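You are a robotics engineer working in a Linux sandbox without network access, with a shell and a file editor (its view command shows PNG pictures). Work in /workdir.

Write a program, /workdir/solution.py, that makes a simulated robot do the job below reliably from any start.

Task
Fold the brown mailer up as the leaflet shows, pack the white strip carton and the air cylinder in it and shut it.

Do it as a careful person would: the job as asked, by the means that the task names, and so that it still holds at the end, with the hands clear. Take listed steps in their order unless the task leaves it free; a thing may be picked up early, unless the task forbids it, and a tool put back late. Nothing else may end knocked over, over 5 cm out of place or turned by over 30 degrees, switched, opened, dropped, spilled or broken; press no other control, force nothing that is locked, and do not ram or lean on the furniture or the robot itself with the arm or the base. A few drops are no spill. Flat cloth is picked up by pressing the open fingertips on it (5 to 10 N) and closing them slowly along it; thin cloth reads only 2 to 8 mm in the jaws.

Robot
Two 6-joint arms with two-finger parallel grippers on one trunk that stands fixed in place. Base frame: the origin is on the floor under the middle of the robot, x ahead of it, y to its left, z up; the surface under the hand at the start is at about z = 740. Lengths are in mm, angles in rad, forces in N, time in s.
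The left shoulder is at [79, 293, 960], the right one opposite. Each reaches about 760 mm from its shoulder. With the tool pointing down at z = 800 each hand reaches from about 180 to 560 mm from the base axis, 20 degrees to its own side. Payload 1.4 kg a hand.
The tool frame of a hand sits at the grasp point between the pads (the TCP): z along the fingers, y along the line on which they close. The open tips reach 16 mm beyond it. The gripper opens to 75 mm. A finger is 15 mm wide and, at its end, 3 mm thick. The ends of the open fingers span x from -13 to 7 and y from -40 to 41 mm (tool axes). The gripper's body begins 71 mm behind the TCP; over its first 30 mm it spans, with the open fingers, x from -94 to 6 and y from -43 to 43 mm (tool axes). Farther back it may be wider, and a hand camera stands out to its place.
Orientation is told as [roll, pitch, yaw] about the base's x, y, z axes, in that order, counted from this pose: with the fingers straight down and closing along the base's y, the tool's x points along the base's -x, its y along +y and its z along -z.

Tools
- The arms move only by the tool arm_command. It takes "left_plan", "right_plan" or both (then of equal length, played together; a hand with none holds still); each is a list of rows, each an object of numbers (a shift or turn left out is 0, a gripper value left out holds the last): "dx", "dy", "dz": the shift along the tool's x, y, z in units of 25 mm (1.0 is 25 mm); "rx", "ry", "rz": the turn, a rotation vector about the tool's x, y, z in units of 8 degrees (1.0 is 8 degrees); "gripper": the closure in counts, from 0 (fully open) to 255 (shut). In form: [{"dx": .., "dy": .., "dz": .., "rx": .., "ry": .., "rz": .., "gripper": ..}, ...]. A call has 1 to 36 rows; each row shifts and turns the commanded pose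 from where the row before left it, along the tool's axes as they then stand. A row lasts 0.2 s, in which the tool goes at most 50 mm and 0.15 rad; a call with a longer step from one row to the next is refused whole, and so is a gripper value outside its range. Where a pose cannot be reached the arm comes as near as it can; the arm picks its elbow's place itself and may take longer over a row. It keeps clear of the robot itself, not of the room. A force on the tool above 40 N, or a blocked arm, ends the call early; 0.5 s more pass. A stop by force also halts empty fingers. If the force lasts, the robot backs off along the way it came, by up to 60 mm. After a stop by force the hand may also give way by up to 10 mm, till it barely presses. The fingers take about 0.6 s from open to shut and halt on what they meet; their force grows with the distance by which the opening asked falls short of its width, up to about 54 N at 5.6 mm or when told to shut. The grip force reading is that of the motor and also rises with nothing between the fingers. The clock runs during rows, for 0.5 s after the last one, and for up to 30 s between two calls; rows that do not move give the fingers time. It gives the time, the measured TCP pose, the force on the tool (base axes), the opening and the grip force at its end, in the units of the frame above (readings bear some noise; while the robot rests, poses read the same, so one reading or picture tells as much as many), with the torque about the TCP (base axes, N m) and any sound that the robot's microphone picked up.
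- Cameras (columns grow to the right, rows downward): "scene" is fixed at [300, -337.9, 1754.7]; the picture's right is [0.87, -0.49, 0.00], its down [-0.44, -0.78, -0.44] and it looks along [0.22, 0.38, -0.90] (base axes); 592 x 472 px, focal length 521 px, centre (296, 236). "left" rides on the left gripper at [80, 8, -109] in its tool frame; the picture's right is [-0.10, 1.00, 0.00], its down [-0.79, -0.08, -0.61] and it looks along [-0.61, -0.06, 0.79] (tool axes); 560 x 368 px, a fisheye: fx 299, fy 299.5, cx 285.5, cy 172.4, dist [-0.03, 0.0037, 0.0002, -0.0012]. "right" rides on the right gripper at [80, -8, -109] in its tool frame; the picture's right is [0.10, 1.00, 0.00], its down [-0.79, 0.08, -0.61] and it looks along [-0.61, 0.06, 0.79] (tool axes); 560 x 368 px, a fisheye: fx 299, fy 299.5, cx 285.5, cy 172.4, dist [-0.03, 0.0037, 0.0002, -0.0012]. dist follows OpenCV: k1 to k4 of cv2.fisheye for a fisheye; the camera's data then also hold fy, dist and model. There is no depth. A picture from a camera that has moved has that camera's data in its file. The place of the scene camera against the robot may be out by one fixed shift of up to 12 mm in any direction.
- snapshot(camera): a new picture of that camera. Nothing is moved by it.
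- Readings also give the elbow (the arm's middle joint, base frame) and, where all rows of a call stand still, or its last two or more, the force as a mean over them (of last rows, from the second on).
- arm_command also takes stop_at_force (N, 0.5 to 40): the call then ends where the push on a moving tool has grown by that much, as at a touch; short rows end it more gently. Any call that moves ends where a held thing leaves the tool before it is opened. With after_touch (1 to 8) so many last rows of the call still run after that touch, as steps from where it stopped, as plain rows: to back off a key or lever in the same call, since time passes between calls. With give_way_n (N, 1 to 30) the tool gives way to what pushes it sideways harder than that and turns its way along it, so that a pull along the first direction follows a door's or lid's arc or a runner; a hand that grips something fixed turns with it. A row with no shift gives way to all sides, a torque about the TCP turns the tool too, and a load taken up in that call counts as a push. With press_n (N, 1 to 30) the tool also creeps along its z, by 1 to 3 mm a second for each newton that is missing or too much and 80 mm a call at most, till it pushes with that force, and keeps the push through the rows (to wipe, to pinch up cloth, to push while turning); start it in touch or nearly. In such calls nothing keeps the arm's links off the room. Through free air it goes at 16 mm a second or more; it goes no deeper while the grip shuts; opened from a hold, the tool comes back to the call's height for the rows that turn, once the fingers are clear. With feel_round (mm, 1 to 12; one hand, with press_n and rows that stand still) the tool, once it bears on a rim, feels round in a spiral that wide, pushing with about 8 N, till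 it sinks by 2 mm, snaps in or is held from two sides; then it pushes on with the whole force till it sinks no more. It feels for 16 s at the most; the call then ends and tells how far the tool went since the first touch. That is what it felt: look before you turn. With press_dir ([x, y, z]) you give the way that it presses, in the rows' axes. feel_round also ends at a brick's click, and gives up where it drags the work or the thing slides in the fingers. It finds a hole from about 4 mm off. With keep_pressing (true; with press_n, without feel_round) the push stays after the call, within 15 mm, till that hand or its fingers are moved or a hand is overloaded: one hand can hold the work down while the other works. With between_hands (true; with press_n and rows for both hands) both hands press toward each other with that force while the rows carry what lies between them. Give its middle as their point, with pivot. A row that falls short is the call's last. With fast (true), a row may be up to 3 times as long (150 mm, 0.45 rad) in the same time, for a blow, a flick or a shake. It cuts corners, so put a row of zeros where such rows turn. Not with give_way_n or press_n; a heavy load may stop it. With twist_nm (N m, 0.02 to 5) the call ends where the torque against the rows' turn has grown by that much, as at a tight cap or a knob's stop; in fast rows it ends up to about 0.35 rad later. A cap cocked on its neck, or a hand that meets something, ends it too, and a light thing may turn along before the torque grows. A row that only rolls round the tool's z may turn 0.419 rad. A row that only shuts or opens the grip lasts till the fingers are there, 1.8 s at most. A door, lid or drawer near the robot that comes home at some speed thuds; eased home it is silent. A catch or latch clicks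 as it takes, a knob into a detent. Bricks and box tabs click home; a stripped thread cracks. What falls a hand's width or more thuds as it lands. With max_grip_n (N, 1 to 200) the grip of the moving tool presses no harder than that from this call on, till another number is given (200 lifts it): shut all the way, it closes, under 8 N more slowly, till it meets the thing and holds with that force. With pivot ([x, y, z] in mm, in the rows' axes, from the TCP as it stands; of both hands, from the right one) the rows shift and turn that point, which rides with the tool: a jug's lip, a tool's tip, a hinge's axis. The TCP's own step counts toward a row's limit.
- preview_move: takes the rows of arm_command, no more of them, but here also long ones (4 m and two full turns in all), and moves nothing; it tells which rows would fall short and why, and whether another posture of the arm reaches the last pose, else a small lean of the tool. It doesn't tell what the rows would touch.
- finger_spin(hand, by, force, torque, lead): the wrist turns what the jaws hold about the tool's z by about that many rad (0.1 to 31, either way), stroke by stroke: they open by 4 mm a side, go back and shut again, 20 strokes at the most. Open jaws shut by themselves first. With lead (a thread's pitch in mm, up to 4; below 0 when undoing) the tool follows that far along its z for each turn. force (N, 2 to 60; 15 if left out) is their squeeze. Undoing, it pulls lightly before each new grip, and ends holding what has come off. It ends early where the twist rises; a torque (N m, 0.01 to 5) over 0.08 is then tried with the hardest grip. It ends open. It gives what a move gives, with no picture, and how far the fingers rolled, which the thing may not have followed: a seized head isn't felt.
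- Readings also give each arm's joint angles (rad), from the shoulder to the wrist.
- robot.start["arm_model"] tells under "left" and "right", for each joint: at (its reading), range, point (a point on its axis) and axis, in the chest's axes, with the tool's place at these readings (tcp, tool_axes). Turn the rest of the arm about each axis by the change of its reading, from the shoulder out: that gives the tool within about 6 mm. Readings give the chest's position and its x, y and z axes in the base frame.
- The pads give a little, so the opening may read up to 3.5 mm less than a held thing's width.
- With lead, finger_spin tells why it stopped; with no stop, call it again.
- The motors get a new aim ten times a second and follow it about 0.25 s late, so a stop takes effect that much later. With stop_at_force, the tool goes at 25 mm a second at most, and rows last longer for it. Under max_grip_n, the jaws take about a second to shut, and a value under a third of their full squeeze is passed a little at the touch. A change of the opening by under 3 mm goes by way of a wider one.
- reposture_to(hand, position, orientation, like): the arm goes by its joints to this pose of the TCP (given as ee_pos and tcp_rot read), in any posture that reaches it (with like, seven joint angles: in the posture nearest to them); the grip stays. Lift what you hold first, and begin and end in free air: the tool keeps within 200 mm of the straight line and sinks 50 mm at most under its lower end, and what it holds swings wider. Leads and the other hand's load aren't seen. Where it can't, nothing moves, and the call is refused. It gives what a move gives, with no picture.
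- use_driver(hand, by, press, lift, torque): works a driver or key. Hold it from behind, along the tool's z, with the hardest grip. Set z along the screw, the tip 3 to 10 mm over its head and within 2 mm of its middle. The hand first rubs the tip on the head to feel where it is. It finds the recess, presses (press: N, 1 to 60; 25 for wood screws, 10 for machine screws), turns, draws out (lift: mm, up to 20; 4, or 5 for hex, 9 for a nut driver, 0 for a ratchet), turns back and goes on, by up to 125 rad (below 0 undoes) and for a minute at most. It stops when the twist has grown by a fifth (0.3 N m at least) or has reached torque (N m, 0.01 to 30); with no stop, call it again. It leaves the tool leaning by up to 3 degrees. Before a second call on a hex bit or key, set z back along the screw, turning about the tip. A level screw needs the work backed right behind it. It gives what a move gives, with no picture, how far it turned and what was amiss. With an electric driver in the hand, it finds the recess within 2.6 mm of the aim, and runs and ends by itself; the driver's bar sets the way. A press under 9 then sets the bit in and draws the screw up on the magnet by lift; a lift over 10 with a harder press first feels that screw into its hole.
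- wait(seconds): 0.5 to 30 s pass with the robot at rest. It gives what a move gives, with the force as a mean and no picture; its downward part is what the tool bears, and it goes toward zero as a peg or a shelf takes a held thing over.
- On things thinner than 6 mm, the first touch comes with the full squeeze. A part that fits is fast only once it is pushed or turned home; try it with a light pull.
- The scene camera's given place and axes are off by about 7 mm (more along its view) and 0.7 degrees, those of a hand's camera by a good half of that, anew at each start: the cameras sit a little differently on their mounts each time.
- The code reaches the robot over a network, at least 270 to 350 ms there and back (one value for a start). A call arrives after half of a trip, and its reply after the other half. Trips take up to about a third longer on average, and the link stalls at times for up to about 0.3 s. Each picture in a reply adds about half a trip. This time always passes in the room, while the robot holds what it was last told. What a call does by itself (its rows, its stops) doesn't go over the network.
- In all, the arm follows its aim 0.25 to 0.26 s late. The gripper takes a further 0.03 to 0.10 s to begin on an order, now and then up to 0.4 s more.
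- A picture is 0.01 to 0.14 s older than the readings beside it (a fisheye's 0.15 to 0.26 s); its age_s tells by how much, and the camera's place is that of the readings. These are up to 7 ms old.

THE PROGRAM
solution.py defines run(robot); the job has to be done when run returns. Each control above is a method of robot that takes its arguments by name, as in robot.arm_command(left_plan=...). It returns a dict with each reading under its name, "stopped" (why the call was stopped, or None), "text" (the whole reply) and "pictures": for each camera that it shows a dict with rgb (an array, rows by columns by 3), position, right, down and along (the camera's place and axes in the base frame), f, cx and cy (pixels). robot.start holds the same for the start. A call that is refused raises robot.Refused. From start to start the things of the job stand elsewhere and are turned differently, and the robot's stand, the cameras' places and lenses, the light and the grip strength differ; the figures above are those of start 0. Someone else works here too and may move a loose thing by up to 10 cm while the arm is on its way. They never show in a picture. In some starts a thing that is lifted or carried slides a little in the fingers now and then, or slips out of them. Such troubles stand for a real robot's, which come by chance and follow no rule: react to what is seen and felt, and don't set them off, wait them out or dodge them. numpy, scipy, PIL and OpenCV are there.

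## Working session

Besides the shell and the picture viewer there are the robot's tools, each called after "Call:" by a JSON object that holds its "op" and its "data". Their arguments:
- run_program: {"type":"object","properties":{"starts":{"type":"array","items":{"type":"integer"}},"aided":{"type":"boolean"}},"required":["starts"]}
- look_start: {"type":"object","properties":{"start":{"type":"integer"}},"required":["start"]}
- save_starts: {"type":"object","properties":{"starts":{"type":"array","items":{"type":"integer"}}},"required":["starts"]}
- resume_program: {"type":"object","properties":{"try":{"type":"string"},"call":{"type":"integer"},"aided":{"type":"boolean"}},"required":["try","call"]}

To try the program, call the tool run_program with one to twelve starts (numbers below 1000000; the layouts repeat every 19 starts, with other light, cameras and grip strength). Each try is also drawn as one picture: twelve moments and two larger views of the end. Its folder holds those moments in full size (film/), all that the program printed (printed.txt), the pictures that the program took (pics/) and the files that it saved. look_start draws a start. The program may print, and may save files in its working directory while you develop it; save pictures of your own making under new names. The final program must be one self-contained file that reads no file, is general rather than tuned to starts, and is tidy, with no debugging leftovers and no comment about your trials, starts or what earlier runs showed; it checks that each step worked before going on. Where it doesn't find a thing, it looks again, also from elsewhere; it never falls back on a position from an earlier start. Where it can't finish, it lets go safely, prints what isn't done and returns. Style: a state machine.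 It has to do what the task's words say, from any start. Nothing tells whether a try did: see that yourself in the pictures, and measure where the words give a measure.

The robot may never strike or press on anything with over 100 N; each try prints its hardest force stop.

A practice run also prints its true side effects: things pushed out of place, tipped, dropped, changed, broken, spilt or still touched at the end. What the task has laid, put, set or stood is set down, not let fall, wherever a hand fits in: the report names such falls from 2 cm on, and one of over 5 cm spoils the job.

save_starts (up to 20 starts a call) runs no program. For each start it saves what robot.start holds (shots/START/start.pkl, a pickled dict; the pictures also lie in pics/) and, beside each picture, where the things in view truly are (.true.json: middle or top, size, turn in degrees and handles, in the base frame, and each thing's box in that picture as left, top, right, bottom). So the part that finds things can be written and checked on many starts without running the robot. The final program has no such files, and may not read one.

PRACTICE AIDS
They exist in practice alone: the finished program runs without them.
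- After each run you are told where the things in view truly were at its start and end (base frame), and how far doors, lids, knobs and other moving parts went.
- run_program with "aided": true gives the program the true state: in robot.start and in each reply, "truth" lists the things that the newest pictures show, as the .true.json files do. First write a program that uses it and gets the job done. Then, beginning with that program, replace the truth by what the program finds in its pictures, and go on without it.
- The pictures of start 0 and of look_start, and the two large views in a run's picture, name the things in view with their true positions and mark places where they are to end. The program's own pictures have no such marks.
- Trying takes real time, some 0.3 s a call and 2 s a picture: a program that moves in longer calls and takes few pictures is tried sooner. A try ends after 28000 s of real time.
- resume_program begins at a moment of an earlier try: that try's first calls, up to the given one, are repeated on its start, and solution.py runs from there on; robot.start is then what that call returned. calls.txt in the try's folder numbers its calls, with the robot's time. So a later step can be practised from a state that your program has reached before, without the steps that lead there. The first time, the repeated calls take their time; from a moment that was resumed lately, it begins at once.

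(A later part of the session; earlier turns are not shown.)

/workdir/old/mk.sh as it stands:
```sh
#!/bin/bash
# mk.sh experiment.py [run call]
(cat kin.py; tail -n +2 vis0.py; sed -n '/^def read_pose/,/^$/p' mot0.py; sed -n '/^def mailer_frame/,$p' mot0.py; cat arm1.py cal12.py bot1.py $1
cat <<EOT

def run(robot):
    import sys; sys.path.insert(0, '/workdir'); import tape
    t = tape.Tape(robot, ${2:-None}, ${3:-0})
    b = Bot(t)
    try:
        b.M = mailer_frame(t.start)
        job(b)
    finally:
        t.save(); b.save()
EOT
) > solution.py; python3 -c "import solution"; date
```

Call:
{"op": "run_program", "data": {"starts": [12,0,4,15], "aided": true}}

```text
start 12: the program ran to its end; ended at 667 s after 268 calls; force stops 0; side effects: spares box is still touched; spares box left inner is still touched; picture: runs/053_start12/film.png
truly, at the start (base frame, mm): brown mailer middle [295.0, -13.0, 741.0], turned -88.0 degrees; white strip carton middle [498.0, -335.0, 750.0], turned -36.0 degrees; brown mailer inside top [299.0, -12.0, 743.0], turned -88.0 degrees; air cylinder middle [407.0, 323.0, 749.0], turned 85.0 degrees; green plug gauge middle [432.0, -528.0, 782.0], turned -90.0 degrees; red plug gauge middle [432.0, -458.0, 782.0], turned -90.0 degrees; yellow oil bottle middle [462.0, -602.0, 790.0], turned -90.0 degrees; brown mailer left outer wall middle [290.0, 122.0, 741.0], turned to -0.0 degrees (shut 90.0, open 0.0); brown mailer left wall top middle [289.0, 157.0, 741.0], turned to 0.0 degrees (shut 90.0, open 0.0); brown mailer left back ear middle [380.0, 116.0, 741.0], turned to 0.0 degrees (shut 90.0, open 0.0); brown mailer left inner wall middle [288.0, 191.0, 741.0], turned to 0.0 degrees (shut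 90.0, open 0.0); brown mailer left front ear middle [202.0, 111.0, 741.0], turned to -0.0 degrees (shut 90.0, open 0.0); brown mailer back wall middle [385.0, -10.0, 741.0], turned to -0.0 degrees (shut 90.0, open 0.0); brown mailer left lid wing middle [471.0, 108.0, 741.0], turned to 0.0 degrees (shut 90.0, open 0.0); brown mailer front wall middle [204.0, -15.0, 741.0], turned to 0.0 degrees (shut 90.0, open 0.0); brown mailer lid middle [474.0, -7.0, 741.0], turned to -0.0 degrees (shut 90.0, open 0.0)
truly, at the end (base frame, mm): brown mailer middle [364.0, 21.0, 741.0], turned -89.0 degrees; white strip carton middle [554.0, -303.0, 750.0], turned 25.0 degrees; brown mailer inside top [368.0, 21.0, 743.0], turned -89.0 degrees; air cylinder middle [544.0, 332.0, 749.0], turned -25.0 degrees; brown mailer front wall middle [303.0, 19.0, 773.0], turned to 84.9 degrees (shut 90.0, open 0.0); brown mailer left front ear middle [326.0, 119.0, 774.0], turned to 90.9 degrees (shut 90.0, open 0.0); brown mailer right inner wall middle [369.0, -184.0, 742.0], turned to 0.1 degrees (shut 90.0, open 0.0); brown mailer right wall top middle [369.0, -149.0, 742.0], turned to -0.1 degrees (shut 90.0, open 0.0); brown mailer back wall middle [425.0, 22.0, 773.0], turned to 86.3 degrees (shut 90.0, open 0.0); brown mailer left back ear middle [397.0, 124.0, 773.0], turned to 83.7 degrees (shut 90.0, open 0.0); brown mailer left outer wall middle [361.0, 144.0, 766.0], turned to 50.3 degrees (shut 90.0, open 0.0); brown mailer left inner wall middle [362.0, 135.0, 802.0], turned to 90.6 degrees (shut 90.0, open 0.0); brown mailer right lid wing middle [428.0, -93.0, 862.0], turned to 0.1 degrees (shut 90.0, open 0.0); brown mailer right outer wall middle [368.0, -114.0, 742.0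], turned to 0.1 degrees (shut 90.0, open 0.0); brown mailer right back ear middle [402.0, -84.0, 773.0], turned to 78.7 degrees (shut 90.0, open 0.0); brown mailer left wall top middle [361.0, 165.0, 793.0], turned to 29.2 degrees (shut 90.0, open 0.0)
truly, parts that move: brown mailer left outer wall turns from 90 (shut) to 0 (open) degrees: -0 at the start, -0 to 90.5 on the way, 50.3 at the end; brown mailer left wall top turns from 90 (shut) to 0 (open) degrees: 0 at the start, -0.1 to 57.3 on the way, 29.2 at the end; brown mailer left back ear turns from 90 (shut) to 0 (open) degrees: 0 at the start, -13.9 to 136.6 on the way, 83.7 at the end; brown mailer left inner wall turns from 90 (shut) to 0 (open) degrees: 0 at the start, -0.3 to 133.6 on the way, 90.6 at the end; brown mailer left front ear turns from 90 (shut) to 0 (open) degrees: -0 at the start, -5.3 to 154.3 on the way, 90.9 at the end; brown mailer back wall turns from 90 (shut) to 0 (open) degrees: -0 at the start, -0 to 141.5 on the way, 86.3 at the end; brown mailer left lid wing turns from 90 (shut) to 0 (open) degrees: 0 at the start, 0 to 11.3 on the way, 7 at the end; brown mailer front wall turns from 90 (shut) to 0 (open) degrees: 0 at the start, 0 to 137.4 on the way, 84.9 at the end
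ERROR Trouble('an edge of the blank could not be lifted') [('run', 1429), ('crease_side', 1265), ('take_edge', 1083)]

start 0: the program ran to its end; ended at 201 s after 77 calls; force stops 0; side effects: none; picture: runs/053_start0/film.png
truly, at the start (base frame, mm): brown mailer middle [430.0, 6.0, 741.0], turned -116.0 degrees; white strip carton middle [627.0, -292.0, 750.0], turned -51.0 degrees; brown mailer inside top [433.0, 5.0, 743.0], turned -116.0 degrees; air cylinder middle [553.0, 355.0, 749.0], turned -72.0 degrees; brown mailer left front ear middle [406.0, 159.0, 741.0], turned to -0.0 degrees (shut 90.0, open 0.0); brown mailer front wall middle [349.0, 47.0, 741.0], turned to 0.0 degrees (shut 90.0, open 0.0); brown mailer left outer wall middle [490.0, 127.0, 741.0], turned to -0.0 degrees (shut 90.0, open 0.0); brown mailer left wall top middle [505.0, 159.0, 741.0], turned to 0.0 degrees (shut 90.0, open 0.0); brown mailer left inner wall middle [521.0, 189.0, 741.0], turned to 0.0 degrees (shut 90.0, open 0.0); brown mailer left back ear middle [566.0, 80.0, 741.0], turned to 0.0 degrees (shut 90.0, open 0.0); green plug gauge middle [532.0, -478.0, 782.0], turned -90.0 degrees; red plug gauge middle [532.0, -408.0, 782.0], turned -90.0 degrees; brown mailer right front ear middle [294.0, -67.0, 741.0], turned to -0.0 degrees (shut 90.0, open 0.0); brown mailer back wall middle [511.0, -34.0, 741.0], turned to -0.0 degrees (shut 90.0, open 0.0); yellow oil bottle middle [562.0, -552.0, 790.0], turned -90.0 degrees; brown mailer right outer wall middle [370.0, -114.0, 741.0], turned to -0.0 degrees (shut 90.0, open 0.0)
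truly, at the end (base frame, mm): brown mailer middle [337.0, -52.0, 741.0], turned 0.0 degrees; white strip carton middle [630.0, -280.0, 750.0], turned -49.0 degrees; brown mailer inside top [337.0, -48.0, 743.0], turned 0.0 degrees; air cylinder middle [553.0, 355.0, 749.0], turned -72.0 degrees; brown mailer tuck flap middle [337.0, 213.0, 742.0], turned to -0.0 degrees (shut 90.0, open 0.0); brown mailer front wall middle [337.0, -142.0, 742.0], turned to 0.1 degrees (shut 90.0, open 0.0); brown mailer right front ear middle [463.0, -141.0, 742.0], turned to 0.1 degrees (shut 90.0, open 0.0); brown mailer lid middle [337.0, 128.0, 742.0], turned to 0.0 degrees (shut 90.0, open 0.0); brown mailer left front ear middle [211.0, -141.0, 742.0], turned to 0.0 degrees (shut 90.0, open 0.0); brown mailer left lid wing middle [222.0, 128.0, 742.0], turned to 0.1 degrees (shut 90.0, open 0.0); brown mailer right lid wing middle [452.0, 129.0, 742.0], turned to 0.1 degrees (shut 90.0, open 0.0); brown mailer right outer wall middle [472.0, -52.0, 742.0], turned to 0.0 degrees (shut 90.0, open 0.0); brown mailer right wall top middle [507.0, -52.0, 742.0], turned to 0.2 degrees (shut 90.0, open 0.0); brown mailer left outer wall middle [202.0, -52.0, 741.0], turned to -0.5 degrees (shut 90.0, open 0.0); brown mailer back wall middle [337.0, 39.0, 742.0], turned to 0.0 degrees (shut 90.0, open 0.0); red plug gauge middle [532.0, -408.0, 782.0], turned -90.0 degrees
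truly, parts that move: brown mailer left front ear turns from 90 (shut) to 0 (open) degrees: -0 at the start, -0 to -0 on the way, 0 at the end; brown mailer front wall turns from 90 (shut) to 0 (open) degrees: 0 at the start, 0 to 0.1 on the way, 0.1 at the end; brown mailer left outer wall turns from 90 (shut) to 0 (open) degrees: -0 at the start, -0.5 to -0 on the way, -0.5 at the end; brown mailer left wall top turns from 90 (shut) to 0 (open) degrees: 0 at the start, 0 to 0.3 on the way, 0.3 at the end; brown mailer left inner wall turns from 90 (shut) to 0 (open) degrees: 0 at the start, 0 to 0 on the way, -0 at the end; brown mailer left back ear turns from 90 (shut) to 0 (open) degrees: 0 at the start, 0 to 0.1 on the way, 0.1 at the end; brown mailer right front ear turns from 90 (shut) to 0 (open) degrees: -0 at the start, -0 to 0.1 on the way, 0.1 at the end; brown mailer back wall turns from 90 (shut) to 0 (open) degrees: -0 at the start, -0 to -0 on the way, 0 at the end

start 4: the program ran to its end; ended at 727 s after 294 calls; force stops 0; side effects: none; picture: runs/053_start4/film.png
truly, at the start (base frame, mm): brown mailer middle [255.0, -80.0, 742.0], turned -103.0 degrees; white strip carton middle [517.0, -266.0, 752.0], turned -74.0 degrees; brown mailer inside top [259.0, -81.0, 743.0], turned -103.0 degrees; air cylinder middle [358.0, 289.0, 749.0], turned -55.0 degrees; green plug gauge middle [382.0, -528.0, 782.0], turned -90.0 degrees; brown mailer left outer wall middle [287.0, 52.0, 742.0], turned to -0.0 degrees (shut 90.0, open 0.0); brown mailer left wall top middle [295.0, 86.0, 742.0], turned to -0.0 degrees (shut 90.0, open 0.0); yellow oil bottle middle [412.0, -602.0, 790.0], turned -90.0 degrees; red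 plug gauge middle [382.0, -458.0, 782.0], turned -90.0 degrees; brown mailer left front ear middle [198.0, 64.0, 742.0], turned to -0.0 degrees (shut 90.0, open 0.0); brown mailer left inner wall middle [303.0, 119.0, 742.0], turned to -0.0 degrees (shut 90.0, open 0.0); brown mailer left back ear middle [371.0, 22.0, 742.0], turned to 0.0 degrees (shut 90.0, open 0.0); brown mailer front wall middle [167.0, -59.0, 742.0], turned to -0.0 degrees (shut 90.0, open 0.0); brown mailer back wall middle [343.0, -101.0, 742.0], turned to -0.0 degrees (shut 90.0, open 0.0); brown mailer left lid wing middle [457.0, -9.0, 741.0], turned to 0.0 degrees (shut 90.0, open 0.0); brown mailer lid middle [430.0, -121.0, 741.0], turned to -0.0 degrees (shut 90.0, open 0.0)
truly, at the end (base frame, mm): brown mailer middle [370.0, 23.0, 741.0], turned -92.0 degrees; white strip carton middle [544.0, -309.0, 750.0], turned 26.0 degrees; brown mailer inside top [374.0, 23.0, 743.0], turned -92.0 degrees; air cylinder middle [352.0, 11.0, 752.0], turned -93.0 degrees; brown mailer left wall top middle [376.0, 167.0, 794.0], turned to 28.4 degrees (shut 90.0, open 0.0); brown mailer right wall top middle [365.0, -124.0, 790.0], turned to 27.2 degrees (shut 90.0, open 0.0); brown mailer right inner wall middle [366.0, -99.0, 810.0], turned to 73.8 degrees (shut 90.0, open 0.0); brown mailer left inner wall middle [375.0, 140.0, 811.0], turned to 74.9 degrees (shut 90.0, open 0.0); brown mailer left front ear middle [336.0, 126.0, 776.0], turned to 88.0 degrees (shut 90.0, open 0.0); brown mailer left outer wall middle [375.0, 147.0, 766.0], turned to 51.1 degrees (shut 90.0, open 0.0); brown mailer right front ear middle [328.0, -77.0, 776.0], turned to 85.7 degrees (shut 90.0, open 0.0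); brown mailer right outer wall middle [366.0, -102.0, 764.0], turned to 46.0 degrees (shut 90.0, open 0.0); brown mailer left lid wing middle [450.0, 136.0, 861.0], turned to 0.3 degrees (shut 90.0, open 0.0); brown mailer right lid wing middle [441.0, -95.0, 861.0], turned to 0.1 degrees (shut 90.0, open 0.0); brown mailer right back ear middle [405.0, -82.0, 776.0], turned to 81.2 degrees (shut 90.0, open 0.0); brown mailer left back ear middle [412.0, 122.0, 776.0], turned to 88.9 degrees (shut 90.0, open 0.0)
truly, parts that move: brown mailer left outer wall turns from 90 (shut) to 0 (open) degrees: -0 at the start, -0 to 90.5 on the way, 51.1 at the end; brown mailer left wall top turns from 90 (shut) to 0 (open) degrees: -0 at the start, -0 to 57.5 on the way, 28.4 at the end; brown mailer left front ear turns from 90 (shut) to 0 (open) degrees: -0 at the start, -1.4 to 148.7 on the way, 88 at the end; brown mailer left inner wall turns from 90 (shut) to 0 (open) degrees: -0 at the start, -0.1 to 132.1 on the way, 74.9 at the end; brown mailer left back ear turns from 90 (shut) to 0 (open) degrees: 0 at the start, -13.7 to 150.6 on the way, 88.9 at the end; brown mailer front wall turns from 90 (shut) to 0 (open) degrees: -0 at the start, -0 to 135 on the way, 79.9 at the end; brown mailer back wall turns from 90 (shut) to 0 (open) degrees: -0 at the start, -0 to 141.5 on the way, 80.4 at the end; brown mailer left lid wing turns from 90 (shut) to 0 (open) degrees: 0 at the start, 0 to 0.3 on the way, 0.3 at the end

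start 15: the program ran to its end; ended at 646 s after 263 calls; force stops 0; side effects: none; picture: runs/053_start15/film.png
truly, at the start (base frame, mm): brown mailer middle [398.0, 80.0, 741.0], turned -59.0 degrees; white strip carton middle [493.0, -311.0, 750.0], turned 63.0 degrees; brown mailer inside top [401.0, 82.0, 743.0], turned -59.0 degrees; air cylinder middle [455.0, 320.0, 749.0], turned 66.0 degrees; leaflet middle [295.0, 611.0, 873.0], turned 180.0 degrees; red plug gauge middle [482.0, -458.0, 782.0], turned -90.0 degrees; green plug gauge middle [482.0, -528.0, 782.0], turned -90.0 degrees; brown mailer left inner wall middle [292.0, 254.0, 741.0], turned to 0.0 degrees (shut 90.0, open 0.0); yellow oil bottle middle [512.0, -602.0, 790.0], turned -90.0 degrees; brown mailer left wall top middle [310.0, 225.0, 741.0], turned to 0.0 degrees (shut 90.0, open 0.0); brown mailer left back ear middle [409.0, 234.0, 741.0], turned to 0.0 degrees (shut 90.0, open 0.0); brown mailer left outer wall middle [328.0, 195.0, 741.0], turned to -0.0 degrees (shut 90.0, open 0.0); brown mailer left lid wing middle [492.0, 272.0, 741.0], turned to 0.0 degrees (shut 90.0, open 0.0); brown mailer left front ear middle [256.0, 142.0, 741.0], turned to -0.0 degrees (shut 90.0, open 0.0)
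truly, at the end (base frame, mm): brown mailer middle [383.0, -39.0, 741.0], turned -87.0 degrees; white strip carton middle [547.0, -312.0, 750.0], turned 24.0 degrees; brown mailer inside top [387.0, -39.0, 743.0], turned -87.0 degrees; air cylinder middle [548.0, 367.0, 749.0], turned -1.0 degrees; brown mailer front wall middle [317.0, -42.0, 772.0], turned to 78.6 degrees (shut 90.0, open 0.0); brown mailer right inner wall middle [392.0, -243.0, 742.0], turned to -0.0 degrees (shut 90.0, open 0.0); brown mailer left front ear middle [338.0, 64.0, 776.0], turned to 78.3 degrees (shut 90.0, open 0.0); brown mailer right wall top middle [390.0, -209.0, 742.0], turned to 0.0 degrees (shut 90.0, open 0.0); brown mailer right outer wall middle [388.0, -174.0, 741.0], turned to 0.0 degrees (shut 90.0, open 0.0); brown mailer left back ear middle [419.0, 64.0, 777.0], turned to 86.3 degrees (shut 90.0, open 0.0); brown mailer left outer wall middle [377.0, 87.0, 763.0], turned to 42.7 degrees (shut 90.0, open 0.0); brown mailer back wall middle [449.0, -36.0, 772.0], turned to 75.5 degrees (shut 90.0, open 0.0); brown mailer right back ear middle [428.0, -141.0, 777.0], turned to 81.7 degrees (shut 90.0, open 0.0); brown mailer right lid wing middle [470.0, -151.0, 860.0], turned to 0.5 degrees (shut 90.0, open 0.0); brown mailer left wall top middle [376.0, 113.0, 787.0], turned to 1.2 degrees (shut 90.0, open 0.0); brown mailer right front ear middle [348.0, -143.0, 776.0], turned to 84.9 degrees (shut 90.0, open 0.0)
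truly, parts that move: brown mailer left inner wall turns from 90 (shut) to 0 (open) degrees: 0 at the start, 0 to 108.2 on the way, 63.1 at the end; brown mailer left wall top turns from 90 (shut) to 0 (open) degrees: 0 at the start, 0 to 14.4 on the way, 1.2 at the end; brown mailer left back ear turns from 90 (shut) to 0 (open) degrees: 0 at the start, -8 to 146.3 on the way, 86.3 at the end; brown mailer left outer wall turns from 90 (shut) to 0 (open) degrees: -0 at the start, -0 to 85.9 on the way, 42.7 at the end; brown mailer left lid wing turns from 90 (shut) to 0 (open) degrees: 0 at the start, 0 to 1.6 on the way, 1.3 at the end; brown mailer left front ear turns from 90 (shut) to 0 (open) degrees: -0 at the start, -0.4 to 147.8 on the way, 78.3 at the end; brown mailer back wall turns from 90 (shut) to 0 (open) degrees: -0 at the start, -0 to 138.7 on the way, 75.5 at the end; brown mailer lid turns from 90 (shut) to 0 (open) degrees: -0 at the start, -0 to 23.5 on the way, 6.8 at the end
ERROR Trouble('an edge of the blank could not be lifted') [('run', 1429), ('crease_side', 1265), ('take_edge', 1083)]
```

```bash
cd /workdir; wc -l src/*.py; cat mk.sh; cat tr.sh; ls runs | tail -8
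```

```text
  136 src/a_geo.py
  276 src/b_arm.py
   35 src/c_box.py
  321 src/d_see.py
  108 src/dev.py
  557 src/e_job.py
 1433 total
#!/bin/bash
# mk.sh FIRST LAST [run call]   (- for none)
q() { [ "$1" = "-" ] && echo None || echo "'$1'"; }
(cat src/[a-y]_*.py | sed 's/#% //'; cat src/dev.py; [ -f src/over.py ] && cat src/over.py
echo "FIRST=$(q "$1"); LAST=$(q "$2"); RESUME=${3:+($3,$4)}${3:+ or }None") > solution.py; python3 -c "import solution"; date
#!/bin/bash
# tr.sh RUN FROM [N]
sed -n "/^== .* $2/,\$p" runs/$(printf %03d $1)_*/trace.txt | head -${3:-60} | cut -c1-${4:-190}
052_start12
052_start14
052_start15
052_start4
053_start0
053_start12
053_start15
053_start4
```

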